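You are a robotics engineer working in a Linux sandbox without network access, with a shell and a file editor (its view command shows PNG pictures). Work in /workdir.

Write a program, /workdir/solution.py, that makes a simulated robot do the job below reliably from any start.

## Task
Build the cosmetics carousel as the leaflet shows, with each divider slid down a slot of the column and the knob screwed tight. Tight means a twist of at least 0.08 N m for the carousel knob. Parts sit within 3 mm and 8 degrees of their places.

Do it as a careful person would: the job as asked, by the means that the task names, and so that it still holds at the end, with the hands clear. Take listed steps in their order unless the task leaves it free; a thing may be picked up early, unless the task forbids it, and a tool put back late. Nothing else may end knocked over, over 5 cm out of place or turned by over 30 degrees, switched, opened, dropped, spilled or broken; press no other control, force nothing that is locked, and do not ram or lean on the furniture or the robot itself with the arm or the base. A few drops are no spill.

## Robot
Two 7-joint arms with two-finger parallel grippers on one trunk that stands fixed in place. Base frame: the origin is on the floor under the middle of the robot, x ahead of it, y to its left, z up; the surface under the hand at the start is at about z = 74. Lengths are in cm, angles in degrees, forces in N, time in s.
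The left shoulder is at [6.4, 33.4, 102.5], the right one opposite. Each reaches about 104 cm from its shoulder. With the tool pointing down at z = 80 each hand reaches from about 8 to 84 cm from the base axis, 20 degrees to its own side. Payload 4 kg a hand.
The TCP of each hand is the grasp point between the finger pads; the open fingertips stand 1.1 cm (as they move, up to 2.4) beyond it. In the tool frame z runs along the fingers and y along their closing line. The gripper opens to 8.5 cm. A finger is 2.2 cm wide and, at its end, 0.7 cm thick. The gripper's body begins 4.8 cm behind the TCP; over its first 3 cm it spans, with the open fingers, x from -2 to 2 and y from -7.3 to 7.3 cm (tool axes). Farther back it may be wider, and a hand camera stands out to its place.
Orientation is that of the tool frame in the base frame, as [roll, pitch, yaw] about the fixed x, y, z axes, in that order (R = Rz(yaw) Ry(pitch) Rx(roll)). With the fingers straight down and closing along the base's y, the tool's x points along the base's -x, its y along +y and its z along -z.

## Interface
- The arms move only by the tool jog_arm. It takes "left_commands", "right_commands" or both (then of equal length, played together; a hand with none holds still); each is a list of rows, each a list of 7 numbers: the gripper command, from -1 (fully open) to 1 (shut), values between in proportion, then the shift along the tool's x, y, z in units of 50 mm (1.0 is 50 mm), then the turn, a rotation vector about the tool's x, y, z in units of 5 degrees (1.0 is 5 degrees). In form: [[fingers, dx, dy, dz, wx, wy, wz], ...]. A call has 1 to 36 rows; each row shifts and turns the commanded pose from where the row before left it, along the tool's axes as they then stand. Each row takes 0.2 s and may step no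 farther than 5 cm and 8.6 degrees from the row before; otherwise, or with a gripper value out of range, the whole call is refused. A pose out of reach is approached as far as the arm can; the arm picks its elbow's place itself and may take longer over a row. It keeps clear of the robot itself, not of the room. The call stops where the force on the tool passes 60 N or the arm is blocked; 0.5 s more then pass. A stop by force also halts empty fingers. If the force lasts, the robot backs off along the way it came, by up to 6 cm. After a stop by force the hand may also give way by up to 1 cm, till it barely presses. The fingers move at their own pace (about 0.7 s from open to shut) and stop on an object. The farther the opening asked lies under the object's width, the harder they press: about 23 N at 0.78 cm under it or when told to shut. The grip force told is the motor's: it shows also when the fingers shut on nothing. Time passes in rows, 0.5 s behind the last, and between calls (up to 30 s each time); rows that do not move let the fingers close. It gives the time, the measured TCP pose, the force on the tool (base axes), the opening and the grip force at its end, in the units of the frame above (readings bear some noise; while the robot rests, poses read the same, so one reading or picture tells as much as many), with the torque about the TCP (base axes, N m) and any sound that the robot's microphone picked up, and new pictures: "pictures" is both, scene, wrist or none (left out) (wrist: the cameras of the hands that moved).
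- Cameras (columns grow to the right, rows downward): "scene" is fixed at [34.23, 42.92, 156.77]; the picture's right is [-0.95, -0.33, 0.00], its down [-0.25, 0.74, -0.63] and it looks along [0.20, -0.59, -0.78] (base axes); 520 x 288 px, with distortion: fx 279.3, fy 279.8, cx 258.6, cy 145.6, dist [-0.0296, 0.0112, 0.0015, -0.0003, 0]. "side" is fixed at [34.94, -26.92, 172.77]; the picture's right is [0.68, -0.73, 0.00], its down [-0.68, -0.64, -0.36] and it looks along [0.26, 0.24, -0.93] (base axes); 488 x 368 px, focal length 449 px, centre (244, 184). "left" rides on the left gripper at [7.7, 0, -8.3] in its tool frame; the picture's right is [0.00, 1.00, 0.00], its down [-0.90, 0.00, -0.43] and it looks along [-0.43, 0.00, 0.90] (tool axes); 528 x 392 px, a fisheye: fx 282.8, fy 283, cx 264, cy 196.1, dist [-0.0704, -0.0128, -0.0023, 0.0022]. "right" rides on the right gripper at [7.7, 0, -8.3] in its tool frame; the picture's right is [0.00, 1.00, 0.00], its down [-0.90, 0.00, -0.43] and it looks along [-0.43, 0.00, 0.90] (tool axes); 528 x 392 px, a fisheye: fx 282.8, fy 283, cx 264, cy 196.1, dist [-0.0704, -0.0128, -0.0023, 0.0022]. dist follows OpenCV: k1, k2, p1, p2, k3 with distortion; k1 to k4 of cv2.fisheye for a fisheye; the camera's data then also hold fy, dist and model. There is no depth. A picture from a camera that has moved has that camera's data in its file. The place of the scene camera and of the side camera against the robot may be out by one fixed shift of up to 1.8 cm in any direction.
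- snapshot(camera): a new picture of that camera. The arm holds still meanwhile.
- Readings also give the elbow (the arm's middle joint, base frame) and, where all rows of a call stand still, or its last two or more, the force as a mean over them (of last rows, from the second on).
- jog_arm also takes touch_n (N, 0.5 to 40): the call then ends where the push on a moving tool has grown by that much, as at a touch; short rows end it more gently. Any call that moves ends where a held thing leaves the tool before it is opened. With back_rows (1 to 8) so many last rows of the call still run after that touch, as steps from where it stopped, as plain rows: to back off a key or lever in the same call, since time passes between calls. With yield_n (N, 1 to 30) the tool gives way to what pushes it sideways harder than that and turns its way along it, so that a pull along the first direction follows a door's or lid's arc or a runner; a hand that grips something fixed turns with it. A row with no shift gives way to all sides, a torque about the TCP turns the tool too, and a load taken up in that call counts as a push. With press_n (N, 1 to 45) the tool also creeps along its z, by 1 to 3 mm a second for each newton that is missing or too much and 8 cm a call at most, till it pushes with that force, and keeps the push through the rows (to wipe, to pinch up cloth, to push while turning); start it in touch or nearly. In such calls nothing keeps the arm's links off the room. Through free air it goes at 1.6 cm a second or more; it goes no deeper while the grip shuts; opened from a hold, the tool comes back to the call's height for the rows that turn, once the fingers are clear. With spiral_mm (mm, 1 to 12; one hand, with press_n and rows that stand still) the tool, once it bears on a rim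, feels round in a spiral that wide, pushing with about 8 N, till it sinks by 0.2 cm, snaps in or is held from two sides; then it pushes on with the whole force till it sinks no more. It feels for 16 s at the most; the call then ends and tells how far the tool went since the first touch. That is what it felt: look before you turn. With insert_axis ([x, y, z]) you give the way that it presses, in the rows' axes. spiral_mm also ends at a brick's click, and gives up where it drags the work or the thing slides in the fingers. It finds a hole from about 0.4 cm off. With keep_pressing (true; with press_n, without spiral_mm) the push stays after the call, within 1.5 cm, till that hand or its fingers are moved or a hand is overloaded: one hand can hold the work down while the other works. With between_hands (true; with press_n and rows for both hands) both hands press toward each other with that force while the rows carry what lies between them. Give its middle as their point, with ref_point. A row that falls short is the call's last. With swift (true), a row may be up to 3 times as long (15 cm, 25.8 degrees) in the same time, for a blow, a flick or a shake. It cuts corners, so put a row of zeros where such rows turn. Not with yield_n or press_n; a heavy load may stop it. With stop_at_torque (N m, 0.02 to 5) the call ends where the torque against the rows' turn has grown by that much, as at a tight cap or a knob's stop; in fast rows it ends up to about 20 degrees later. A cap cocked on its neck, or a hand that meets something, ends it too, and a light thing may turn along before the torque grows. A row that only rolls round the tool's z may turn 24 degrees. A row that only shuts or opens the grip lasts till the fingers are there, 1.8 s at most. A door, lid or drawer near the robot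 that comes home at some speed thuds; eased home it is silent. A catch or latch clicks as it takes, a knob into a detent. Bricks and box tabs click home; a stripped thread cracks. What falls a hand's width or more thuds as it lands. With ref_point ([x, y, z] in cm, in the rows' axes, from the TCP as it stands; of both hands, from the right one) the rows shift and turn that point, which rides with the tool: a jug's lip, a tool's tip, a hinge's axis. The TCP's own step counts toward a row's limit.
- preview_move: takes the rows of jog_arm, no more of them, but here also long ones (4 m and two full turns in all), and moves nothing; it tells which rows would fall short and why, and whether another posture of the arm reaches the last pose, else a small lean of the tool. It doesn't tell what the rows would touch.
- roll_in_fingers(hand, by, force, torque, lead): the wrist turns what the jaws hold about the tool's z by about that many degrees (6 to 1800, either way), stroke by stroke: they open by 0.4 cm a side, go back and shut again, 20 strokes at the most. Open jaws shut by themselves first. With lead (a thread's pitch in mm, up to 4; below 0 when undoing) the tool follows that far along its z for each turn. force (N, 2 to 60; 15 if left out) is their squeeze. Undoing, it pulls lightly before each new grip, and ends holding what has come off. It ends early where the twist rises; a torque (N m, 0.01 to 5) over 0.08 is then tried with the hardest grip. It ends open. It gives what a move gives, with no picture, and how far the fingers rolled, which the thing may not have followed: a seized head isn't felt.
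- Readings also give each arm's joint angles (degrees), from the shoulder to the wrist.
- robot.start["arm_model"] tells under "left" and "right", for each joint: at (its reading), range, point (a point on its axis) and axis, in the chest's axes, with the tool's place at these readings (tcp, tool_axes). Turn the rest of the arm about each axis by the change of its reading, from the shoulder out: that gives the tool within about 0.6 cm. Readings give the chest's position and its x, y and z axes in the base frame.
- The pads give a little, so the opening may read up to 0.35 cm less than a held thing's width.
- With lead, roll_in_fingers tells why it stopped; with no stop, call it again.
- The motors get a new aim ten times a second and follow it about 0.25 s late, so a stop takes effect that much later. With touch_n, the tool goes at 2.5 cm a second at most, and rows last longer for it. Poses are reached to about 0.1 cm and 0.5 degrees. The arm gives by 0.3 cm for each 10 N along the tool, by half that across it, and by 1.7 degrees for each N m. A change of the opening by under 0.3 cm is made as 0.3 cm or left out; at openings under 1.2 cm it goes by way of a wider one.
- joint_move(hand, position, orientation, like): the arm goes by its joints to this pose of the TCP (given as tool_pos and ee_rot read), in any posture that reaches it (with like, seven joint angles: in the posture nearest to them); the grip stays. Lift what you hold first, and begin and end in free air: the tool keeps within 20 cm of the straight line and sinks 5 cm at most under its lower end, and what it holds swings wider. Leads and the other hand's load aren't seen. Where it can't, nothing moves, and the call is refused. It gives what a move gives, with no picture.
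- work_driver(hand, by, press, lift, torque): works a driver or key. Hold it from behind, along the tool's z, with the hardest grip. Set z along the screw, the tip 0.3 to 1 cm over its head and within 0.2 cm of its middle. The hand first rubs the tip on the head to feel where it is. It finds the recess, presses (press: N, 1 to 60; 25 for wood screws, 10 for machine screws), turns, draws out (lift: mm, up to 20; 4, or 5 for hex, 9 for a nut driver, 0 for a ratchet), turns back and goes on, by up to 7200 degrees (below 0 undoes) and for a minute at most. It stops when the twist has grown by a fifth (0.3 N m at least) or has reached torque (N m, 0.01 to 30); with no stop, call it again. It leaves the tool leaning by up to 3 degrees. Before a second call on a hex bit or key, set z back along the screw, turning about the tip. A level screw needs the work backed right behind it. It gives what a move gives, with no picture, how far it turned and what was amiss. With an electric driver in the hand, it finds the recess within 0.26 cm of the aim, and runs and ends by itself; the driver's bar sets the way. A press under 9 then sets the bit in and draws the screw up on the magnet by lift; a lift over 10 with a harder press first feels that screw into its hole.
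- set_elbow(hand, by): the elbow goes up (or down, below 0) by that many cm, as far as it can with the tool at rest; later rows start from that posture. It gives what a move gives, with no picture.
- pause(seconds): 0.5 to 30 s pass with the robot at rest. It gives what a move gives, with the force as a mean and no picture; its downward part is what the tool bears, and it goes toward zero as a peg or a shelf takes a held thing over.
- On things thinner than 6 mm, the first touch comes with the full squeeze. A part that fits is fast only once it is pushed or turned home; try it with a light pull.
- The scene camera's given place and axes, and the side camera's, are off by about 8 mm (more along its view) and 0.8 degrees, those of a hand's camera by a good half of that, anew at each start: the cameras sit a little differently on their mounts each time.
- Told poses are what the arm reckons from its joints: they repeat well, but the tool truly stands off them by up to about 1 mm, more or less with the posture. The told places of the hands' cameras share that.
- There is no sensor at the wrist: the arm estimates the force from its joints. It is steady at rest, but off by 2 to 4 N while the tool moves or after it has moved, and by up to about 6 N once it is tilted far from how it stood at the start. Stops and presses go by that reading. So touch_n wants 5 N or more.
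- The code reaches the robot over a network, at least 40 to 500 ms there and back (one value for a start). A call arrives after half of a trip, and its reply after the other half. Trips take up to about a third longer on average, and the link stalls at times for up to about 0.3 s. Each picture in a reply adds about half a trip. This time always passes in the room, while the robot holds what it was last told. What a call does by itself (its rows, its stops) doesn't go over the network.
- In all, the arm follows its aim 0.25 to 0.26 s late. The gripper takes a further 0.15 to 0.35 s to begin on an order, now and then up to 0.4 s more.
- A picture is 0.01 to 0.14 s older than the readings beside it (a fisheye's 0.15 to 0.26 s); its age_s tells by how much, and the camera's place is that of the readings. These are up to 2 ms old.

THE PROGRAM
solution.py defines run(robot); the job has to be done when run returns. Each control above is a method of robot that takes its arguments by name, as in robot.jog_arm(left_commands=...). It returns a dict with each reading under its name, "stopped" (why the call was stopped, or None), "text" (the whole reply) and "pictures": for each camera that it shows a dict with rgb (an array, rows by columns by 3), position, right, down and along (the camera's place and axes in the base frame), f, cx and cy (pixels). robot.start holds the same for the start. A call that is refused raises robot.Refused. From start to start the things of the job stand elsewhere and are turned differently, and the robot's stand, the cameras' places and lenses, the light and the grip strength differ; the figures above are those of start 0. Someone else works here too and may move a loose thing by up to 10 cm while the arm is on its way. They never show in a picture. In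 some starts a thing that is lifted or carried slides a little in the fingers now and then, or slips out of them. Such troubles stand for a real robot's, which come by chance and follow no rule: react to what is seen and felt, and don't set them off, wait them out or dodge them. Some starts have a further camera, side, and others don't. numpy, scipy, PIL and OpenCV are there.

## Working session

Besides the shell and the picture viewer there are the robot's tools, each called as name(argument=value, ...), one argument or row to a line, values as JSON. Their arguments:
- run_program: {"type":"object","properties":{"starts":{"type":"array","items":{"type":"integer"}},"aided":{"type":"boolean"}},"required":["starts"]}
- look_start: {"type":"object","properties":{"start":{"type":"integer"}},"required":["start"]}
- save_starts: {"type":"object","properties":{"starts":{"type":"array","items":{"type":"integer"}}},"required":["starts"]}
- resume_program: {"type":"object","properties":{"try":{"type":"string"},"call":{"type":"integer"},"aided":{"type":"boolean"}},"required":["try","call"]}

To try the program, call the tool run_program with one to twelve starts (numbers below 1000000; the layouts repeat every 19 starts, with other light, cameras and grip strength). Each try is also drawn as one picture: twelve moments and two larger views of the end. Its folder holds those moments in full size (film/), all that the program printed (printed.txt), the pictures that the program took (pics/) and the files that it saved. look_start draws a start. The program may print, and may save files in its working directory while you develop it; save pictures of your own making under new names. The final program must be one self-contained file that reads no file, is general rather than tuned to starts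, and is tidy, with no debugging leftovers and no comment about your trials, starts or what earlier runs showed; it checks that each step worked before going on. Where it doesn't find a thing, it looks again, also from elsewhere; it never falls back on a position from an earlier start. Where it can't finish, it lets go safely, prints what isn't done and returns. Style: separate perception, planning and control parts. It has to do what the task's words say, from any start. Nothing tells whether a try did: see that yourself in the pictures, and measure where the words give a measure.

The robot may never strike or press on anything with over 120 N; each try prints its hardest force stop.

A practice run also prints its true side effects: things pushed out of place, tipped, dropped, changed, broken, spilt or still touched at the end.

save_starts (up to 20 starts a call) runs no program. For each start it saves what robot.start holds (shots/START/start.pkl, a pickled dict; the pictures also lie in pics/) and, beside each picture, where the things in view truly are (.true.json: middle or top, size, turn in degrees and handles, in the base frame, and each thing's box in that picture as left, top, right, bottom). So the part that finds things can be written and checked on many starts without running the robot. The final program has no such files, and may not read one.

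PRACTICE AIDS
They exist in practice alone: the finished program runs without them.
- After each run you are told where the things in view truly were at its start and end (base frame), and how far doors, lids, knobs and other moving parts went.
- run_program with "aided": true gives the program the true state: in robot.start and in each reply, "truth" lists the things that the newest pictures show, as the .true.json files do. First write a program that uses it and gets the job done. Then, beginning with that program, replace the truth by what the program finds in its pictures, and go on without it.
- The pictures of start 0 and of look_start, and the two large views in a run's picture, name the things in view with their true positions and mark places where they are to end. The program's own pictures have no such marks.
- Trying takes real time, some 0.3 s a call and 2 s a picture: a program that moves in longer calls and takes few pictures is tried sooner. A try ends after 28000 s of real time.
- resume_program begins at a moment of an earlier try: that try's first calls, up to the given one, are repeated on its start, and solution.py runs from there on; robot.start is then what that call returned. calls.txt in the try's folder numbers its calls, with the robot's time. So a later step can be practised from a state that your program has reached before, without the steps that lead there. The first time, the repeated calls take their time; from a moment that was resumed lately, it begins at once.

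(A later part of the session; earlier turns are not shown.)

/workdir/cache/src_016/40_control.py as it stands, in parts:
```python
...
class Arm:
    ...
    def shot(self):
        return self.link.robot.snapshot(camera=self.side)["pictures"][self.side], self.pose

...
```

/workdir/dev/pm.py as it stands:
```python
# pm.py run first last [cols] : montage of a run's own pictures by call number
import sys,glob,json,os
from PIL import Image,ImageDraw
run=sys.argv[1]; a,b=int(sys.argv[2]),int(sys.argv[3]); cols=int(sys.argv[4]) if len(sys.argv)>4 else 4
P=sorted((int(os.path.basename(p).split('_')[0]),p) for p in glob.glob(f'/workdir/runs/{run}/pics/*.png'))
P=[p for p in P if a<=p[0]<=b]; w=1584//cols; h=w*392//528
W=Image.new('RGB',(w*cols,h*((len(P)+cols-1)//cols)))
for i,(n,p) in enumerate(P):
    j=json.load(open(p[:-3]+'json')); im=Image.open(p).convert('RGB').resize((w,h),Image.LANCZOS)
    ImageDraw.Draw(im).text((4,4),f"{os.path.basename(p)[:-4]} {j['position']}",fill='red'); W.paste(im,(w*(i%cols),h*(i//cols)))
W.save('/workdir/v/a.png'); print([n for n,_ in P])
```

```bash
cd /workdir; python3 dev/pm.py 018_start111 100 157 4
```

```text
[100, 107, 109, 111, 114, 118, 121, 125, 127, 134, 136, 139, 141, 144, 148, 150, 154, 157]
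```

View /workdir/v/a.png

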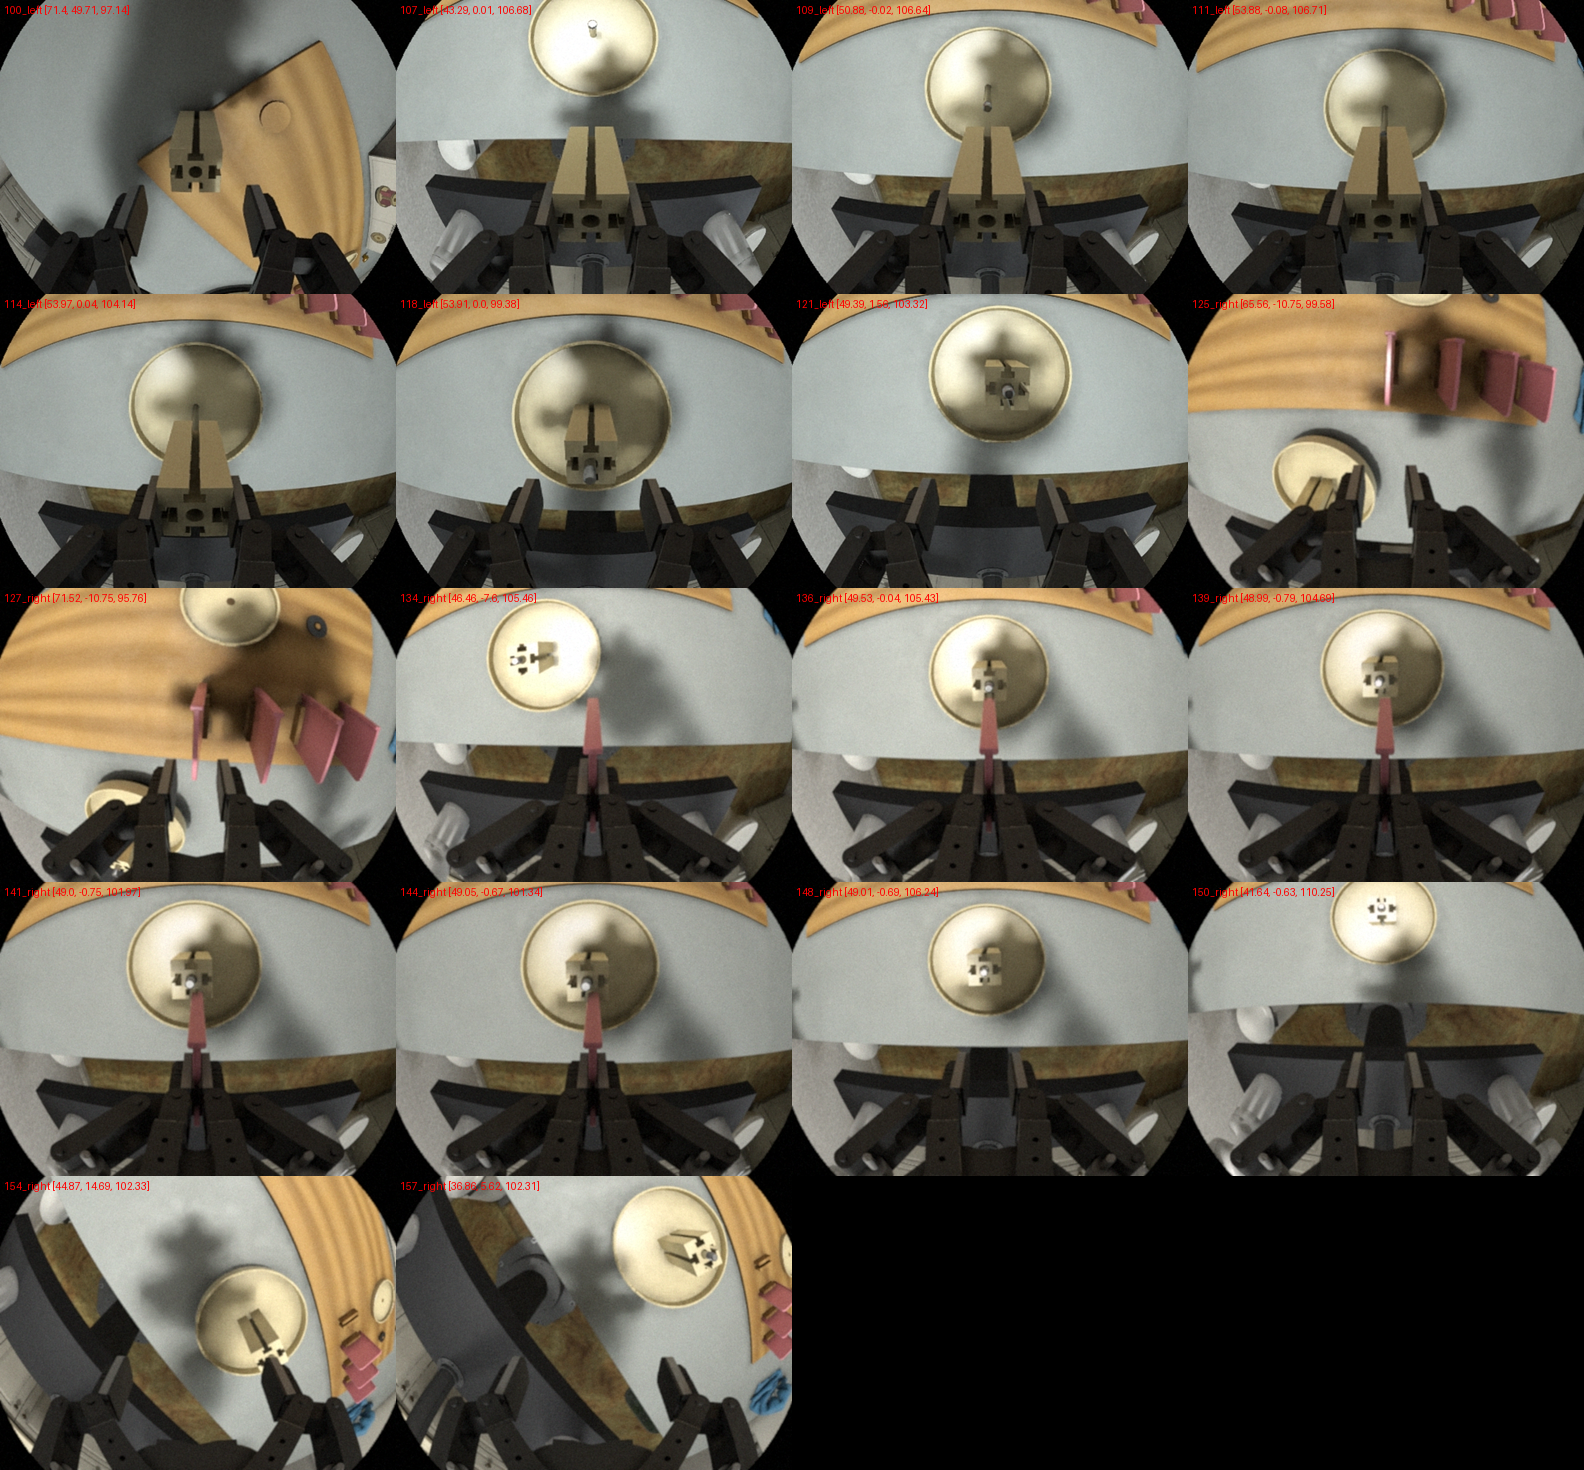

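```bash
cd /workdir; python3 dev/pm.py 018_start101 276 400 5;  awk '$1>225' runs/018_start101/calls.txt | sed 's/ s / /; s/jog_arm/j/; s/snapshot/S/' | tr '\n' ';'
```

```text
[277, 279, 281, 287, 290, 292, 296, 301, 303, 305, 310, 314, 316, 320, 322, 326, 329, 333, 335, 339, 341, 348, 350, 356, 358, 362, 364, 366, 371, 382, 384]
226 472.6 S;227 475.0 j;228 475.4 S;229 478.8 j;230 481.3 j;231 481.6 S;232 483.6 j;233 485.7 j;234 486.1 S;235 488.1 j;236 488.5 S;237 492.1 j;238 492.4 S;239 494.5 j;240 494.9 S;241 498.1 j;242 500.5 j;243 502.2 j;244 504.3 j;245 507.6 j;246 508.0 S;247 510.6 j;248 511.0 S;249 513.6 j;250 514.0 S;251 518.1 j;252 519.9 j;253 537.3 j;254 537.7 S;255 540.2 j;256 541.8 j;257 543.8 j;258 544.1 S;259 547.0 j;260 547.3 S;261 550.3 j;262 550.6 S;263 554.8 j;264 556.4 j;265 573.9 j;266 574.2 S;267 576.8 j;268 578.4 j;269 580.4 j;270 580.7 S;271 583.5 j;272 583.9 S;273 587.1 j;274 588.5 j;275 591.4 j;276 591.7 S;277 594.6 j;278 594.9 S;279 598.2 j;280 599.6 j;281 602.5 j;282 602.9 S;283 605.6 j;284 606.0 S;285 609.2 j;286 610.7 j;287 612.8 j;288 613.2 S;289 616.5 j;290 616.8 S;291 620.3 j;292 621.7 j;293 623.6 j;294 624.0 S;295 627.2 j;296 627.6 S;297 630.8 j;298 632.2 j;299 634.3 j;300 636.9 joint_move;301 639.9 j;302 640.2 S;303 643.5 j;304 643.9 S;305 647.1 j;306 648.6 j;307 650.7 j;308 653.5 joint_move;309 656.2 j;310 656.6 S;311 659.8 j;312 660.1 S;313 663.6 j;314 665.0 j;315 667.0 j;316 667.3 S;317 670.1 j;318 670.5 S;319 673.5 j;320 673.8 S;321 677.9 j;322 679.4 j;323 696.9 j;324 697.2 S;325 765.1 roll_in_fingers;326 829.8 roll_in_fingers;327 884.1 roll_in_fingers;328 885.5 j;329 890.2 j;330 891.2 j;331 893.3 j;332 893.7 S;333 895.7 j;334 896.0 S;335 899.1 j;336 900.8 set_elbow;
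```

View /workdir/v/a.png

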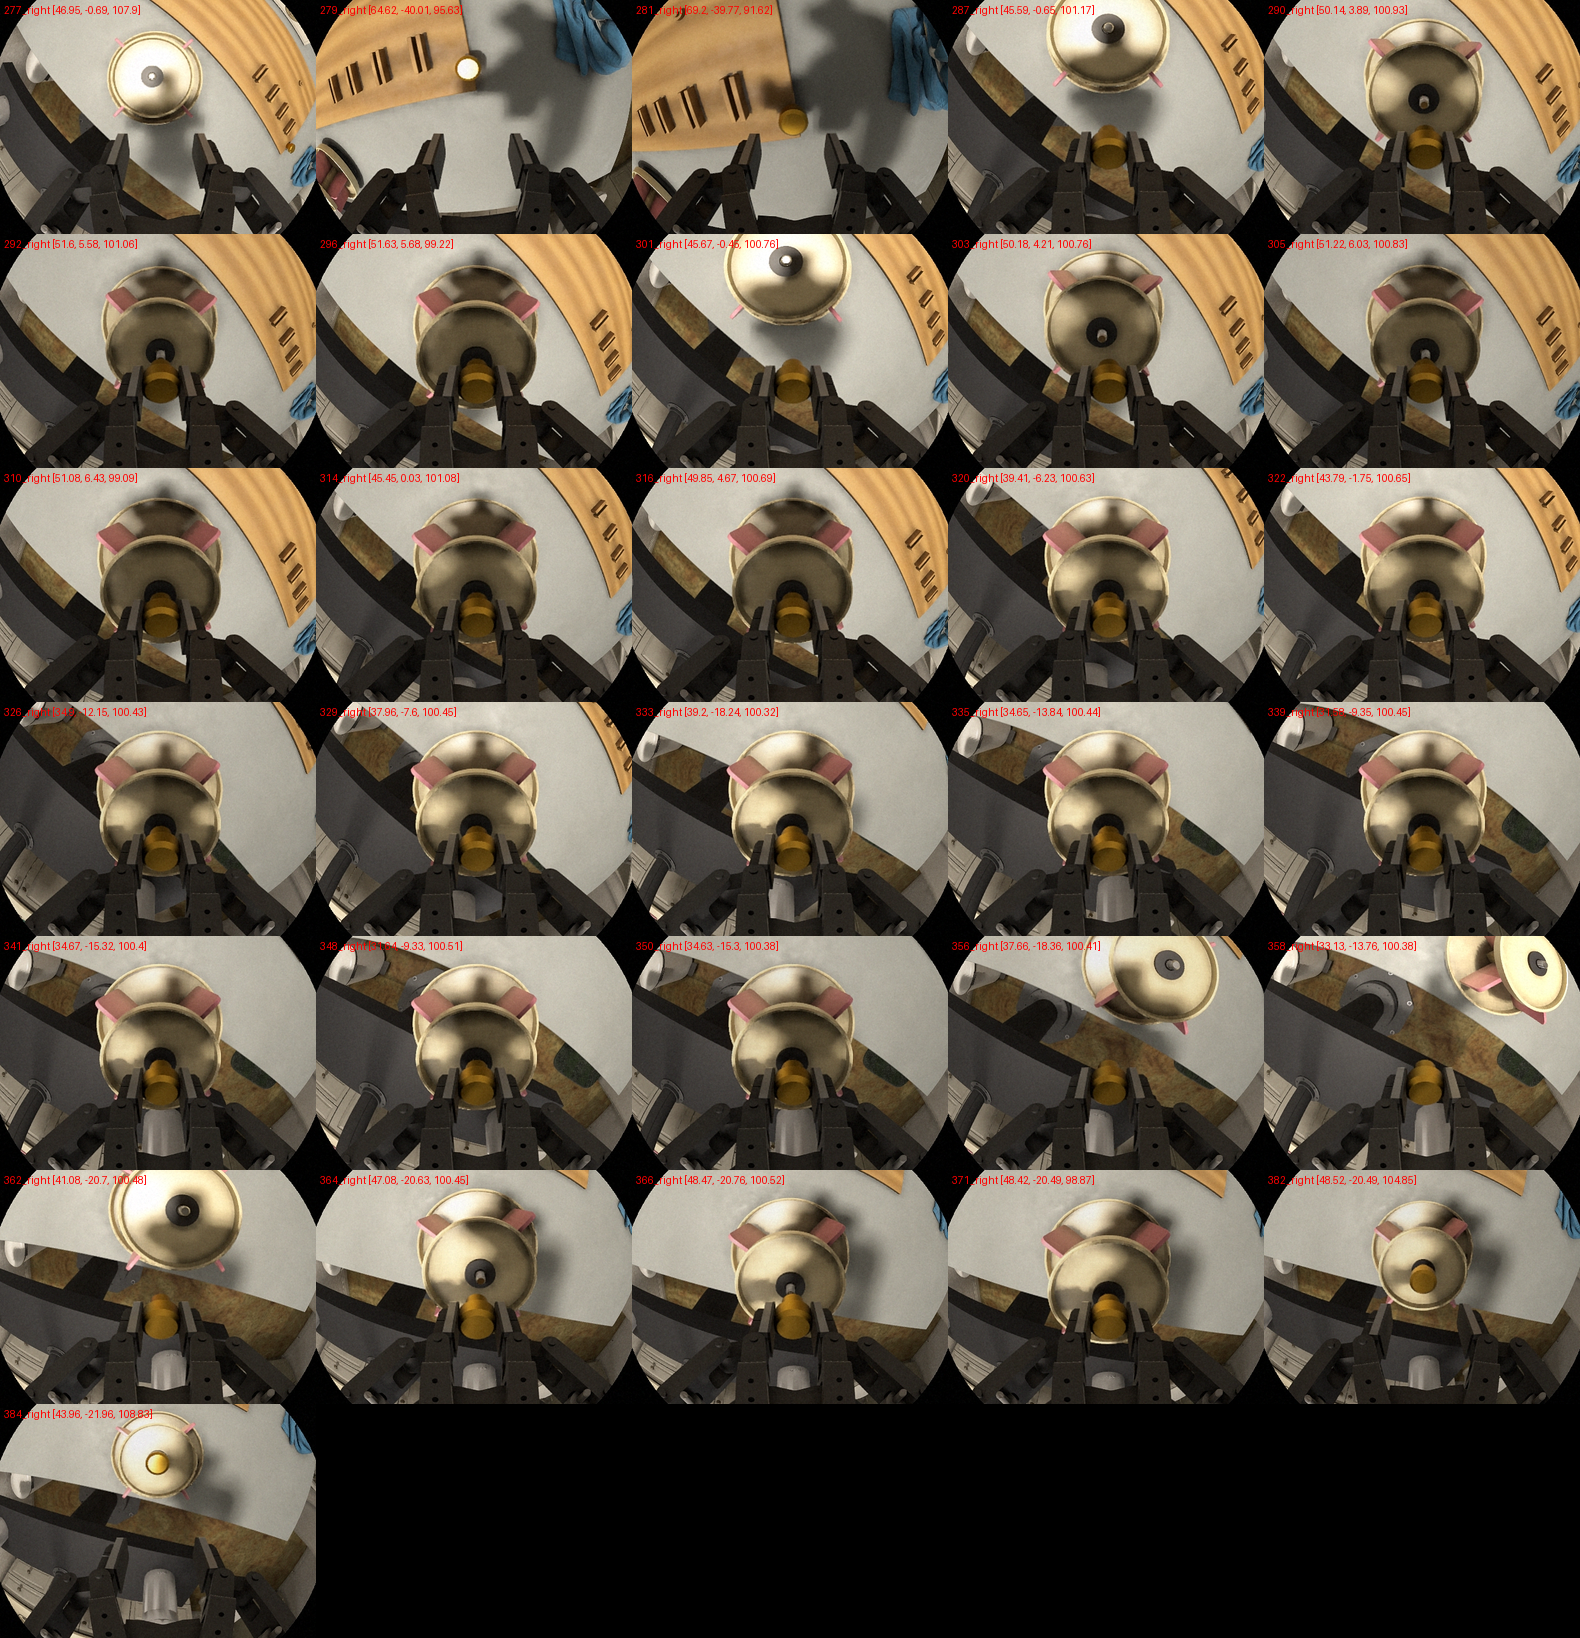

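```bash
cd /workdir; cat src/20_view.py src/22_camera.py
```

```text
# ==================================================================================================
# Perception: pictures, and fitting models to their edges
# ==================================================================================================

IMAGE_CIRCLE = 272  # the radius of the fisheye's picture, in pixels
EDGE_SCALE = 6.0  # the step in tone at which an edge is half trusted
CHANCE = 0.22  # the weight that a model's edge point gets on average where it doesn't belong
TABLE_GUESS = 74.0
# Ranges of redness, yellowness and lightness of each surface. Dark metal may mirror the wood.
COLOURS = {
    "table": [((-0.03, 0.03), (-0.06, 0.06), (-0.9, 0.4))],
    "paper": [((0.01, 0.04), (0.035, 0.1), (-0.4, 0.3))],
    "steel": [((0.035, 0.1), (-0.01, 0.1), (-0.8, 0.15))],
    "dark": [((0.0, 0.08), (-0.05, 0.12), (-3.0, -0.5)), ((0.04, 0.1), (0.12, 0.5), (-3.0, -1.3))],
    "cream": [((-0.03, 0.03), (0.14, 0.33), (-1.2, 0.6))],
    "wood": [((0.045, 0.1), (0.33, 0.55), (-1.4, 0.1))],
    "gold": [((-0.4, 0.04), (0.62, 2.0), (-1.8, 0.3))],
    "pink": [((0.25, 0.7), (-0.1, 0.25), (-2.0, 0.1))],
    "blue": [((-1.2, -0.15), (-0.8, -0.12), (-2.0, 0.1))],
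}
GLARING = ("table", "paper", "cream", "gold")
COLOUR_NOISE = (0.02, 0.035, 0.15)


def lookup(image, pixels):
    """Bilinear samples of an image at pixel places of any shape; zero outside of it."""
    flat = pixels.reshape(-1, 2).astype(np.float32)
    width = 1024 if len(flat) > 1024 else max(len(flat), 1)
    padded = np.zeros((max(1, -(-len(flat) // width)) * width, 2), np.float32)
    padded[:len(flat)] = flat
    values = cv2.remap(image, padded.reshape(-1, width, 2), None, cv2.INTER_LINEAR)
    return values.reshape(len(padded), -1)[:len(flat)].reshape(pixels.shape[:-1] + image.shape[2:])


def told_pose(picture):
    axes = np.column_stack([picture[name] for name in ("right", "down", "along")])
    left, _, right = np.linalg.svd(axes)
    return pose(picture["position"], left @ right)


class View:
    """A picture of a hand camera, with its lens, its mount, the tool's pose and the opening."""

    def __init__(self, picture, mount, tool, width, grey=None):
        self.rgb = np.asarray(picture["rgb"], np.uint8)
        self.camera, self.tool, self.grey = tool @ mount, tool, grey
        self.boxes, self.held, self.margin = gripper_boxes(width), None, 0.12
        self.focus = np.array([picture["f"], picture.get("fy", picture["f"])], float)
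        self.centre = np.array([picture["cx"], picture["cy"]], float)
        self.size = np.array(self.rgb.shape[1::-1])
        self.dist = np.asarray(picture["dist"], float)
        self.cache = {}

    @property
    def eye(self):
        return self.camera[:3, 3]

    def in_tool_frame(self):
        """This view with the tool at the origin, for looking at what lies between the fingers."""
        other = copy.copy(self)
        other.camera, other.tool, other.margin = inverse(self.tool) @ self.camera, np.eye(4), -0.06
        return other

    def holding(self, held):
        """This view with a thing, given in the tool's frame, counted as part of the hand."""
        other = copy.copy(self)
        other.held = held
        other.cache = {key: value for key, value in self.cache.items() if key != "clear"}
        return other

    def project(self, points):
        """Pixel places of points, through the fisheye lens."""
        local = (points - self.eye) @ self.camera[:3, :3]
        radius = np.hypot(local[..., 0], local[..., 1]) + 1e-9
        angle = np.minimum(np.arctan2(radius, local[..., 2]), 1.4)
        k, s = self.dist, angle * angle
        scale = angle * (1 + s * (k[0] + s * (k[1] + s * (k[2] + s * k[3])))) / radius
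        return local[..., :2] * scale[..., None] * self.focus + self.centre

    def in_frame(self, pixels, border=4):
        inside = np.all((pixels >= border) & (pixels <= self.size - 1 - border), -1)
        return inside & (np.linalg.norm(pixels - self.centre, axis=-1) < IMAGE_CIRCLE - border)

    def scale(self, point):
        """Pixels to the centimetre at a point."""
        return self.focus[0] / np.linalg.norm(point - self.eye)

    def clear(self):
        """A map that is 1 where the picture shows the room and not the hand or the lens's rim."""
        if "clear" not in self.cache:
            mask = self.in_frame(np.indices(self.size).T).astype(np.uint8).copy()
            solids = [box_skin((frame, half + 0.12), 1.5) for frame, half in self.boxes]
            for points in solids + ([self.held.skin()] if self.held else []):
                corners = self.project(apply(self.tool, points))
                cv2.fillConvexPoly(mask, cv2.convexHull(corners.astype(np.int32)), 0)
            self.cache["clear"] = mask.astype(np.float32)
        return self.cache["clear"]

    def likeness(self, colour):
        """A map from 0 to 1 of how well each pixel has a colour. Glare may be any light colour."""
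        if colour not in self.cache:
            smooth = cv2.GaussianBlur(self.rgb.astype(np.float32), (0, 0), 0.9)
            red, green, blue = cv2.split(np.log((smooth + 4) / self.grey.astype(np.float32)))
            hues = (red - green + 0.45 * (blue - green), green - blue, green)
            off = np.min([sum(np.square((hue - np.clip(hue, *limits)) / noise)
                              for hue, limits, noise in zip(hues, ranges, COLOUR_NOISE))
                          for ranges in COLOURS[colour]], axis=0)
            glare = 0.6 * (smooth[..., 1] > 244) * (colour in GLARING)
            match = 1 / np.square(np.square(1 + off / 3))
            self.cache[colour] = np.maximum(match, glare).astype(np.float32)
        return self.cache[colour]

    def behind_hand(self, points, extra=0.0):
        """Which of the points are hidden by the hand that carries the camera."""
        to_tool, margin = inverse(self.tool), self.margin + extra
        eye = apply(to_tool, self.eye)
        rays = apply(to_tool, points) - eye
        hidden = np.zeros(len(points), bool)
        if self.held:
            hidden |= self.held.hides(rays + eye, eye, -margin)
        for frame, half in self.boxes:
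            start = (eye - frame[:3, 3]) @ frame[:3, :3]
            way = rays @ frame[:3, :3] + 1e-9
            a, b = (-half - margin - start) / way, (half + margin - start) / way
            enter, leave = np.minimum(a, b).max(1), np.maximum(a, b).min(1)
            hidden |= (enter < leave) & (enter < 1) & (leave > 0)
        return hidden

    def tones(self):
        """The picture, smoothed a little, on a scale that evens out light and shade."""
        if "tones" not in self.cache:
            smooth = cv2.GaussianBlur(self.rgb.astype(np.float32), (0, 0), 0.7)
            self.cache["tones"] = np.sqrt(smooth + 8) * 16
        return self.cache["tones"]

    def grain(self, blur):
        """Two maps, the cosine and sine of twice the edge direction, weighted by edge strength."""
        if 0 not in self.cache:
            gx, gy = (cv2.Scharr(self.tones(), -1, *d, scale=1 / 32) for d in ((1, 0), (0, 1)))
            xx, yy, xy = ((a * b).sum(2) for a, b in ((gx, gx), (gy, gy), (gx, gy)))
            self.cache[0] = np.dstack([xx - yy, 2 * xy]) / (xx + yy + EDGE_SCALE ** 2)[..., None]
        if blur not in self.cache:
            blurred = cv2.GaussianBlur(self.cache[0], (0, 0), blur)
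            self.cache[blur] = blurred * np.hypot(1, blur * 0.7)
        return self.cache[blur]

    def edge_marks(self, points, tangents):
        """Pixel places and unit normals of edge points."""
        pixels = self.project(points)
        way = unit(self.project(points + 0.02 * tangents) - pixels)
        return pixels, np.stack([-way[..., 1], way[..., 0]], -1)

    def backing(self, places, points, tangents, blur):
        """For each of a stack of poses: the sum, over a shape's edge points, of how well the
        picture has an edge there that runs that way, from -1 to 1."""
        pixels, normals = self.edge_marks(apply(places, points), rotate(places, tangents))
        grain, x, y = lookup(self.grain(blur), pixels), normals[..., 0], normals[..., 1]
        return (grain[..., 0] * (x * x - y * y) + grain[..., 1] * 2 * x * y).sum(1)

    def find_edges(self, pixels, normals, reach, rising=False):
        """The three strongest edges across each mark: their offsets along the normal and their
        strengths. With rising, only steps from dark to bright count."""
        steps = np.arange(-reach - 1.5, reach + 1.6, 0.5)
        sideways = np.stack([normals[:, 1], -normals[:, 0]], -1)[:, None]
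        line = pixels[:, None] + steps[:, None] * normals[:, None]
        profile = sum(lookup(self.tones(), line + k * sideways) for k in (-1, 0, 1)) / 3
        slope = profile[:, 2:] - profile[:, :-2]
        if rising:
            strength = np.maximum(slope.sum(2), 0) / 3 ** 0.5
        else:
            strength = np.linalg.norm(slope, axis=2)
        strength = ndimage.gaussian_filter1d(strength, 0.8, axis=1, mode="nearest")
        before, middle, after = strength[:, :-2], strength[:, 1:-1], strength[:, 2:]
        peaks = np.where((middle > before) & (middle >= after), middle, 0)
        fine = 0.25 * (before - after) / np.minimum(before - 2 * middle + after, -1e-6)
        best = np.argsort(-peaks, axis=1)[:, :3]
        offsets = np.take_along_axis(steps[2:-2] + np.clip(fine, -0.5, 0.5), best, 1)
        return offsets, np.take_along_axis(peaks, best, 1)


class Thing:
    """A shape at a pose."""

    def __init__(self, name, shape, place):
        self.name, self.shape, self.pose = name, shape, place

    @property
    def position(self):
        return self.pose[:3, 3]

    @property
    def axis(self):
        return self.pose[:3, 2]

    def moved(self, place):
        return Thing(self.name, self.shape, place)

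    def distance(self, points):
        return self.shape.distance((points - self.position) @ self.pose[:3, :3])

    def skin(self):
        return apply(self.pose, self.shape.skin)

    def hides(self, points, eye, depth=0.03):
        """Which of the points lie behind this thing, seen from the eye."""
        rays = unit(eye - points)
        towards = self.position - points
        middle = (towards * rays).sum(1)
        radius = self.shape.radius - min(depth, 0)
        half = np.sqrt(np.maximum(radius ** 2 - (towards ** 2).sum(1) + middle ** 2, 0))
        first = np.maximum(middle - half, 0.06)
        last = np.minimum(middle + half, np.linalg.norm(eye - points, axis=1))
        near = np.flatnonzero((half > 0) & (last > first))
        steps = np.linspace(0, 1, int(np.clip(self.shape.radius * 8, 20, 64))) ** 1.5
        lengths = first[near, None] + (last - first)[near, None] * steps
        hidden = np.zeros(len(points), bool)
        probes = points[near, None] + lengths[..., None] * rays[near, None]
        hidden[near] = self.distance(probes).min(1) < -depth
        return hidden

    def in_sight(self, view, points, others):
        """Indices of those of this thing's points that the view shows."""
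        seen = np.flatnonzero(view.in_frame(view.project(points)) & ~view.behind_hand(points))
        for thing in (self, *others):
            seen = seen[~thing.hides(points[seen], view.eye, 0.03 if thing is self else 0.0)]
        return seen

    def visible_edges(self, view, others=(), most=None):
        """Edge points and directions, in this thing's frame, that the view shows."""
        points, tangents = self.shape.edges(apply(inverse(self.pose), view.eye))
        some = thinned(np.arange(len(points)), most)
        seen = some[self.in_sight(view, apply(self.pose, points[some]), others)]
        return points[seen], tangents[seen]


def nudged(place, step):
    """A pose moved by step: a shift, then a rotation vector about the pose's own origin."""
    return pose(place[:3, 3] + step[:3], turn(step[3:]) @ place[:3, :3])


class Marks:
    """Model edge points, and the picture edges that were found across them."""

    def __init__(self, view, place, points, tangents, reach, rising=False):
        self.view, self.points = view, points
        self.pixels, self.normals = view.edge_marks(apply(place, points), rotate(place, tangents))
        self.offsets, strengths = view.find_edges(self.pixels, self.normals, reach, rising)
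        self.trust = strengths ** 2 / (strengths ** 2 + EDGE_SCALE ** 2)
        self.trust[strengths < 0.3 * EDGE_SCALE] = 0

    def across(self, place):
        moved = self.view.project(apply(place, self.points)) - self.pixels
        return (moved * self.normals).sum(-1)

    def slopes(self, place):
        """How the marks move across their edges with each part of a nudge."""
        steps = np.stack([nudged(place, step) for step in np.eye(6) * 0.01])
        return ((self.across(steps) - self.across(place)) / 0.01).T

    def misses(self, place, width):
        """For each mark the way to its likeliest edge, in pixels, and a weight from 0 to 1."""
        gaps = self.offsets - self.across(place)[:, None]
        weights = self.trust / (1 + (gaps / width) ** 2) ** 2
        best = weights.argmax(1)[:, None]
        return np.take_along_axis(gaps, best, 1)[:, 0], np.take_along_axis(weights, best, 1)[:, 0]


def settle(marks, place, prior, doubt, widths):
    """Robust Gauss-Newton steps that pull a pose onto its marks. It stays near the prior pose as
    doubt says: the spread of each part of a nudge, or the likely nudges as columns."""
    slopes = np.vstack([mark.slopes(place) for mark in marks])
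    modes = np.diag(doubt) if np.ndim(doubt) == 1 else doubt
    stiffness = np.linalg.inv(modes @ modes.T)
    for width in widths:
        gaps, weights = np.hstack([mark.misses(place, width) for mark in marks])
        drift = np.r_[place[:3, 3] - prior[:3, 3], turn_vector(place[:3, :3] @ prior[:3, :3].T)]
        weighted = slopes.T * weights
        step = np.linalg.solve(weighted @ slopes + stiffness, weighted @ gaps - stiffness @ drift)
        place = nudged(place, step)
    return place


def fit(thing, views, doubt, others=(), reach=4, prior=None):
    """Refines a thing's pose on the edges of the views. Returns the moved thing and its support:
    how much of its edges the pictures bear out beyond chance, about 0.5 for a clear sight."""
    prior = thing.pose if prior is None else prior
    coarse, fine = (reach, reach * 0.7, reach * 0.5, 1.5), (1.5, 1.0, 0.8, 0.8)
    for span, widths in ((reach, coarse), (2.5, fine)):
        edges = [(view, *thing.visible_edges(view, others)) for view in views]
        marks = [Marks(view, thing.pose, p, t, span) for view, p, t in edges if len(p) >= 8]
        if not marks:
            return thing, 0.0
        thing = thing.moved(settle(marks, thing.pose, prior, doubt, widths))
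    weights = np.hstack([mark.misses(thing.pose, 1.5)[1] for mark in marks])
    usual = 0.25 * len(thing.shape.points) * len(marks)
    return thing, float(2 * np.sum(weights - CHANCE) / (len(weights) + usual))


class Camera:
    """A hand camera. Where it truly sits on the hand is found from the open fingers' outline, and
    its colour cast from the bare table. A shot is a picture with the tool's pose."""

    def __init__(self, picture, tool):
        self.told_mount = inverse(tool) @ told_pose(picture)
        self.mount, self.grey, self.first_shot = self.told_mount, None, (picture, tool)

    def view(self, picture, tool, width=OPEN):
        return View(picture, self.mount, tool, width, self.grey)

    def foresee(self, tool, width):
        """A stand-in for the view from a tool pose; only its geometry is of use."""
        return self.view(self.first_shot[0], tool, width)

    def find_mount(self, shots):
        """Shifts and turns the camera until the fingers' outline lies on their dark edges."""
        views = [View(picture, self.told_mount, np.eye(4), OPEN) for picture, _ in shots]
        eye = pose(views[0].eye)
        ends = np.concatenate([FINGER_OUTLINE[:, ::-1], FINGER_OUTLINE * [1, -1, 1]])
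        points = np.linspace(ends[:, 0], ends[:, 1], 8).reshape(-1, 3) - eye[:3, 3]
        tangents = np.tile(unit(ends[:, 1] - ends[:, 0]), (8, 1))
        shifts = grid(spread(1.2, 0.15), spread(1.2, 0.15), spread(1.2, 0.3)) + eye[:3, 3]
        pixels, normals = views[0].edge_marks(points[48:144] + shifts[:, None], tangents[48:144])
        contrasts = [lookup(view.tones(), pixels + 3 * normals)
                     - lookup(view.tones(), pixels - 3 * normals) for view in views]
        scores = sum(np.tanh(contrast.mean(2) / 30) for contrast in contrasts).mean(1)
        place = pose(shifts[scores.argmax()])
        for reach, widths in ((8, (8, 6, 4)), (6, (4, 3, 3)), (4, (3, 2, 1.5)),
                              (2.5, (1.0, 0.7, 0.5, 0.5))):
            marks = [Marks(view, place, points, tangents, reach, rising=True) for view in views]
            place = settle(marks, place, eye, [0.7] * 6, widths)
        self.mount = eye @ inverse(place) @ self.told_mount

    def find_grey(self, shots):
        """The commonest nearly colourless tone on the near part of the table."""
        points, samples = grid(np.arange(28.0, 50), np.arange(-50.0, 50), [TABLE_GUESS]), []
        for view in (self.view(*shot) for shot in shots):
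            pixels = view.project(points)
            samples.append(lookup(view.rgb, pixels[lookup(view.clear(), pixels) > 0.99]))
        samples = np.vstack(samples).astype(float) + 4
        tints = np.log(samples[:, [0, 2]] / samples[:, [1]])
        usable = (np.abs(tints).max(1) < 0.25) & (samples.min(1) > 70) & (samples.max(1) < 250)
        self.grey = np.median(samples[usable], 0) if usable.any() else np.full(3, 190.0)
```

```bash
cd /workdir; sed -n '/^def identify/,$p' src/24_search.py; grep -nE '^(SURE|LIKELY|CHANCE)' src/*.py; cat dev/sv.py | head -40; ls dev/t1[5-9].py dev/t2*.py; grep -l find_carousel dev/*.py
```

```text
def identify(name, shape, places, views, others):
    """Fits a shape from each of the guessed places; returns the best thing and its score."""
    rough = []
    for place in places:
        thing = Thing(name, shape, place)
        near = [other for other in others if other.distance(thing.position) < 12]
        chosen = best_views(thing, views, near, 4)
        rough.append((*scan(thing, chosen[:3], rest_doubt(thing), near), thing, chosen, near))
    best, best_score = None, 0.0
    for thing, _, guess, chosen, near in sorted(rough, key=lambda entry: -entry[1])[:5]:
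        for start, twin in itertools.product((thing, guess), spins(TWINS.get(shape, [0]))):
            found, support = fit(start.moved(start.pose @ twin), chosen, rest_doubt(guess), near,
                                 prior=guess.pose @ twin)
            score = support * np.sqrt(max(tint(found, chosen, near) + 0.05, 0))
            if (score > best_score and not any(edge_on(found, view, 14) for view in chosen)
                    and all(other.distance(found.skin()).min() > -0.9 for other in near)):
                best, best_score = found, score
    return best, best_score


def pursue(name, shape, places, views, others):
    """Like identify, but a doubtful find is tried again from poses round about it."""
    thing, score = identify(name, shape, places, views, others)
    if thing and score < SURE:
        steps = 2.4 * rest_doubt(thing)[0] * QUARTERS[:, :3, 0]
        second = identify(name, shape, [shifted(thing.pose, step) for step in steps], views, others)
        return max((thing, score), second, key=lambda find: find[1])
    return thing, score


src/20_view.py:7:CHANCE = 0.22  # the weight that a model's edge point gets on average where it doesn't belong
src/24_search.py:34:LIKELY, SURE = 0.15, 0.4
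# recorded surveys
from lib import *
import os
load(globals(),['00_','10_','12_','20_','22_','24_','26_','28_','30_','32_','34_'])
sys.path.insert(0,'/workdir'); from tools_truth import truth
def rd_pose(r,h): return pose(r[h+'_tool_pos'],Rotation.from_euler('xyz',r[h+'_ee_rot'],degrees=True).as_matrix())
NAMES={'foot':FOOT,'bearing':BEARING,'large':LARGE_DISH,'column':COLUMN,'divider':DIVIDER,'small':SMALL_DISH,'washer':WASHER,'knob':KNOB,'board':BOARD,'leaflet':LEAFLET}
def truth_things(tr):
    out={}
    for t in tr:
        for k,sh in NAMES.items():
            if k in t['name']:
                c=np.array(t['centre'],float); R=spin(t['yaw']+{'divider':180,'board':90,'leaflet':90}.get(k,0))
                if k=='leaflet': R=R@turn([90,0,0])
                elif not t.get('tilt'): c[2]=t['foot_top_z'][0]+sh.half[2]
                if k=='board': c[2]=74.45
                th=Thing(k,sh,pose(c,R)); th.tilt=t.get('tilt',0); out[k,tuple(c.round(0))]=th
    return list(out.values())
def survey_log(n):
    f=sorted(glob.glob(f'/workdir/runs/00[67]_start{n}/log.pkl'))[-1]; L=pickle.load(open(f,'rb')); st=L[0]; cams={}; views=[]
    for h in('left','right'):
        P=[st['pictures'][h]]+[r['pictures'][h] for r in L[1:] if r['cam']==h]
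        c=cams[h]=Camera(P[0],rd_pose(st,h)); P=[(p,told_pose(p)@inverse(c.told_mount)) for p in P]; c.pics=P; c.find_mount(P[:2]); c.find_grey(P[:2]); views+=[c.view(*p) for p in P]
    return st,cams,views,truth_things(sum([r['truth'] for r in L],[]))
dev/t15.py
dev/t16.py
dev/t17.py
dev/t18.py
dev/t19.py
dev/t2.py
dev/t20.py
dev/t21.py
dev/t22.py
dev/t23.py
dev/t24.py
dev/t25.py
dev/t26.py
dev/rec.py
```

save_starts(
  starts=[100,101,102,103,104,105,106,107,108,109,110,111,112,113,114,115,116,117,118],
)

```text
shots/100: start.pkl, pics/000_scene.true.json, pics/000_right.true.json, pics/000_left.true.json, pics/000_side.true.json
shots/101: start.pkl, pics/000_scene.true.json, pics/000_right.true.json, pics/000_left.true.json, pics/000_side.true.json
shots/102: start.pkl, pics/000_scene.true.json, pics/000_right.true.json, pics/000_left.true.json, pics/000_side.true.json
shots/103: start.pkl, pics/000_scene.true.json, pics/000_right.true.json, pics/000_left.true.json, pics/000_side.true.json
shots/104: start.pkl, pics/000_scene.true.json, pics/000_right.true.json, pics/000_left.true.json, pics/000_side.true.json
shots/105: start.pkl, pics/000_scene.true.json, pics/000_right.true.json, pics/000_left.true.json, pics/000_side.true.json
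shots/106: start.pkl, pics/000_scene.true.json, pics/000_right.true.json, pics/000_left.true.json, pics/000_side.true.json
shots/107: start.pkl, pics/000_scene.true.json, pics/000_right.true.json, pics/000_left.true.json, pics/000_side.true.json
shots/108: start.pkl, pics/000_scene.true.json, pics/000_right.true.json, pics/000_left.true.json, pics/000_side.true.json
shots/109: start.pkl, pics/000_scene.true.json, pics/000_right.true.json, pics/000_left.true.json, pics/000_side.true.json
shots/110: start.pkl, pics/000_scene.true.json, pics/000_right.true.json, pics/000_left.true.json, pics/000_side.true.json
shots/111: start.pkl, pics/000_scene.true.json, pics/000_right.true.json, pics/000_left.true.json, pics/000_side.true.json
shots/112: start.pkl, pics/000_scene.true.json, pics/000_right.true.json, pics/000_left.true.json, pics/000_side.true.json
shots/113: start.pkl, pics/000_scene.true.json, pics/000_right.true.json, pics/000_left.true.json, pics/000_side.true.json
shots/114: start.pkl, pics/000_scene.true.json, pics/000_right.true.json, pics/000_left.true.json, pics/000_side.true.json
shots/115: start.pkl, pics/000_scene.true.json, pics/000_right.true.json, pics/000_left.true.json, pics/000_side.true.json
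shots/116: start.pkl, pics/000_scene.true.json, pics/000_right.true.json, pics/000_left.true.json, pics/000_side.true.json
shots/117: start.pkl, pics/000_scene.true.json, pics/000_right.true.json, pics/000_left.true.json, pics/000_side.true.json
shots/118: start.pkl, pics/000_scene.true.json, pics/000_right.true.json, pics/000_left.true.json, pics/000_side.true.json
```

```bash
cd /workdir; sed -n '/^def scan/,/^def identify/p' src/24_search.py; cat dev/lib.py; sed -n 1,127p src/10_shapes.py
```

```text
def scan(thing, views, doubt, others=()):
    """Moves a thing to the pose near by whose edges the views bear out best, from coarse to fine.
    Returns it with the mean evidence of its edges."""
    edges = [(view, *thing.visible_edges(view, others, 260)) for view in views]
    place, way = thing.pose, max(doubt[:3])
    for size in (1.0, 0.6, 0.35, 0.2):
        steps = JITTER * doubt * size
        places = shifted(np.tile(place, (len(steps), 1, 1)), steps[:, :3])
        turns = Rotation.from_rotvec(steps[:, 3:], degrees=True).as_matrix()
        places[:, :3, :3] = turns @ place[:3, :3]
        score = np.zeros(len(steps))
        for view, points, tangents in edges:
            pixels = 0.45 * size * way * view.scale(thing.position)
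            blur = 2 ** int(np.clip(np.round(np.log2(pixels)), 0, 3))
            score += view.backing(places, points, tangents, blur)
        place = places[score.argmax()]
    return thing.moved(place), score.max() / (sum(len(points) for _, points, _ in edges) + 100)


def tint(thing, views, others=()):
    """How much better a thing's colour fills its outline than the surroundings, up to 1."""
    inside, outside = [[0.0]], [[0.0]]
    for view in views:
        likeness = view.likeness(thing.shape.colour)
        points = thinned(thing.skin(), 200)
        inside.append(lookup(likeness, view.project(points[thing.in_sight(view, points, others)])))
        points = apply(thing.pose, halo(thing.shape, 0.5)[:300])
        pixels = view.project(points)
        behind = points + 2 * thing.shape.radius * unit(points - view.eye)
        beside = ~thing.hides(behind, view.eye, -0.2)
        outside.append(lookup(likeness, pixels[beside & (lookup(view.clear(), pixels) > 0.5)]))
    return float(np.hstack(inside).mean() - 0.6 * np.hstack(outside).mean())


def rest_doubt(thing):
    """How far a guess by colour may be off."""
    if thing.shape in (BOARD, LEAFLET):
        return np.array([1.2, 1.2, 0.02, 0.02, 0.02, 2])
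    slanted = np.abs(thing.pose[2, :3]).max() < 0.985
    tilt = 9 if slanted else 4 if thing.shape in (LARGE_DISH, SMALL_DISH, KNOB) else 1
    return np.array([0.6, 0.6, 0.45, tilt, tilt, 12 if thing.shape is KNOB else 7])


def identify(name, shape, places, views, others):
import sys,pickle,glob,json,time,numpy as np,cv2
sys.path.insert(0,'/workdir/dev')
from mont import mont,label
np.set_printoptions(precision=3,suppress=True,linewidth=200)
def load(g,files=None):
    for f in sorted(glob.glob('/workdir/src/*.py')):
        if files is None or any(k in f for k in files): exec(compile(open(f).read(),f,'exec'),g)
def crop(im,cx,cy,r,size=480):
    s=size/(2*r); M=np.array([[s,0,size/2-s*cx],[0,s,size/2-s*cy]]); return cv2.warpAffine(im,M,(size,size),flags=cv2.INTER_CUBIC),M
def show(view,pts,size=460,r=None,c=None,gamma=1.0,txt='',pts2=None):
    uv=view.project(pts) if len(pts) else np.zeros((0,2))
    if c is None: c=(uv.min(0)+uv.max(0))/2 if len(uv) else view.size/2
    if r is None: r=(uv.max(0)-uv.min(0)).max()/2*1.15+6 if len(uv) else 260
    im,M=crop((255*(view.rgb/255.)**gamma).astype(np.uint8),c[0],c[1],r,size)
    for P,col in ((uv,(0,255,0)),(view.project(pts2) if pts2 is not None and len(pts2) else [],(0,80,255))):
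        for p in P: q=M@np.r_[p,1]; cv2.circle(im,(int(q[0]*16),int(q[1]*16)),16,col,-1,cv2.LINE_AA,4)
    return label(im,txt)
# ==================================================================================================
# Models of the parts and of the hand
# ==================================================================================================


class Shape:
    """A solid that is made from flat outlines (the first is its rim, the others are holes). Each
    kind has half sizes, a radius, points on its edges and on its skin, and a signed distance."""

    def __init__(self, outlines, colour, spacing, cell):
        self.outlines = [np.array(outline, float) for outline in outlines]
        self.colour, self.spacing, self.cell = colour, spacing, cell
        self.low = self.outlines[0].min(0) - 2.0
        size = np.ceil((self.outlines[0].max(0) + 2.0 - self.low) / cell).astype(int) + 1
        mask = np.zeros(size[::-1], np.uint8)
        for index, outline in enumerate(self.outlines):
            corners = np.round((outline - self.low) / cell * 16).astype(np.int32)
            cv2.fillPoly(mask, [corners], int(index == 0), shift=4)
        outside, inside = (cv2.distanceTransform(m, cv2.DIST_L2, 5) for m in (1 - mask, mask))
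        self.field = (outside - np.maximum(inside - 1, 0)) * cell

    def flat_distance(self, a, b):
        a, b = (a - self.low[0]) / self.cell, (b - self.low[1]) / self.cell
        rows, columns = self.field.shape
        i, j = np.clip(a, 0, columns - 1), np.clip(b, 0, rows - 1)
        beyond = np.hypot(a - i, b - j) * self.cell
        return self.field[(j + 0.5).astype(np.intp), (i + 0.5).astype(np.intp)] + beyond

    def sides(self):
        for outline in self.outlines:
            yield from zip(outline, np.roll(outline, -1, 0))


class Turned(Shape):
    """An outline of (radius, z), listed counter-clockwise, that is turned about z."""

    round = True

    def __init__(self, outline, colour, spacing, rings=None):
        super().__init__([[(r if r > 0 else -1, z) for r, z in outline]], colour, spacing, 0.025)
        self.outlines = [np.array(outline, float)]
        self.half = np.abs(self.outlines[0]).max(0)[[0, 0, 1]]
        self.radius = float(np.linalg.norm(self.outlines[0], axis=1).max())
        circles = [self.circle(r, z, spacing) for r, z in rings or outline if r > 0]
        self.points = np.vstack(circles)
        self.tangents = unit(np.cross(UP, self.points))
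        self.skin = np.vstack([self.circle(r, z, 1.5 * spacing) for a, b in self.sides()
                               for r, z in along_line(a, b, 1.5 * spacing) if r > 0])

    @staticmethod
    def circle(radius, z, spacing):
        angles = np.linspace(0, 2 * np.pi, max(16, int(2 * np.pi * radius / spacing)), False)
        return np.c_[radius * np.cos(angles), radius * np.sin(angles), np.full(len(angles), z)]

    def distance(self, points):
        return self.flat_distance(np.hypot(points[..., 0], points[..., 1]), points[..., 2])

    def edges(self, eye):
        """Points and directions of the rims, and of the outline as it is seen from the eye."""
        points, tangents = [self.points], [self.tangents]
        for (r0, z0), (r1, z1) in self.sides():
            if z1 - z0 < 0.15 or max(r0, r1) == 0:
                continue
            cosine = (r0 + (r1 - r0) / (z1 - z0) * (eye[2] - z0)) / (np.hypot(*eye[:2]) + 1e-9)
            for sign in (-1, 1) if abs(cosine) < 1 else ():
                angle = np.arctan2(eye[1], eye[0]) + sign * np.arccos(cosine)
                ends = [np.array([r * np.cos(angle), r * np.sin(angle), z])
                        for r, z in ((r0, z0), (r1, z1))]
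                points.append(along_line(*ends, min(self.spacing, 0.25)))
                tangents.append(np.tile(unit(ends[1] - ends[0]), (len(points[-1]), 1)))
        return np.vstack(points), np.vstack(tangents)


class Drawn(Shape):
    """Outlines in x and y that are drawn out along z. Short edges get the denser points."""

    round = False

    def __init__(self, outlines, height, colour, spacing, cell=0.025):
        super().__init__(outlines, colour, spacing, cell)
        self.half = np.r_[np.abs(self.outlines[0]).max(0), height / 2]
        self.radius = float(np.linalg.norm(self.half))
        top = height / 2
        lines = np.array([((*a, z), (*b, z)) for a, b in self.sides() for z in (-top, top)]
                         + [((*a, -top), (*a, top)) for a in self.outlines[0]])
        ways = lines[:, 1] - lines[:, 0]
        lengths = np.linalg.norm(ways, axis=1)
        steps = spacing * np.sqrt(lengths / lengths.max())
        runs = [along_line(*line, step) for line, step in zip(lines, steps)]
        self.points = np.vstack(runs)
        self.tangents = np.repeat(unit(ways), [len(run) for run in runs], axis=0)
        cells = grid(*(along_line([-h], [h], 1.5 * spacing)[:, 0] for h in self.half))
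        ends = cells[(cells[:, 2] == cells[0, 2]) & (self.distance(cells) < 0), :2]
        walls = np.vstack([along_line(a, b, 1.5 * spacing) for a, b in self.sides()])
        self.skin = np.array([(*p, z) for p in walls for z in np.unique(cells[:, 2])]
                             + [(*p, z) for p in ends for z in (-top, top)])

    def distance(self, points):
        flat = self.flat_distance(points[..., 0], points[..., 1])
        return np.maximum(flat, np.abs(points[..., 2]) - self.half[2])

    def edges(self, eye):
        return self.points, self.tangents


class Plate(Drawn):
    """A drawn shape whose two corners at the low end of x are rounded."""

    def __init__(self, outline, height, corner, colour, spacing):
        self.corner = corner
        super().__init__([outline], height, colour, spacing)
        outward = self.outward(self.points)
        cut = outward[:, 0] * outward[:, 2] != 0
        self.points[cut] += corner * unit(outward[cut]) - outward[cut]
        bent = cut & (self.tangents[:, 1] == 0)
        self.tangents[bent] = np.cross(Y, unit(outward[bent]))

    def outward(self, points):
        """The way to points from the plate's core, which ends at the middles of its corners."""
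        x, _, z = self.half - self.corner
        return points - np.clip(points, (-x, -np.inf, -z), (np.inf, np.inf, z))

    def distance(self, points):
        rounded = np.linalg.norm(self.outward(points), axis=-1) - self.corner
        return np.maximum(super().distance(points), rounded)
```

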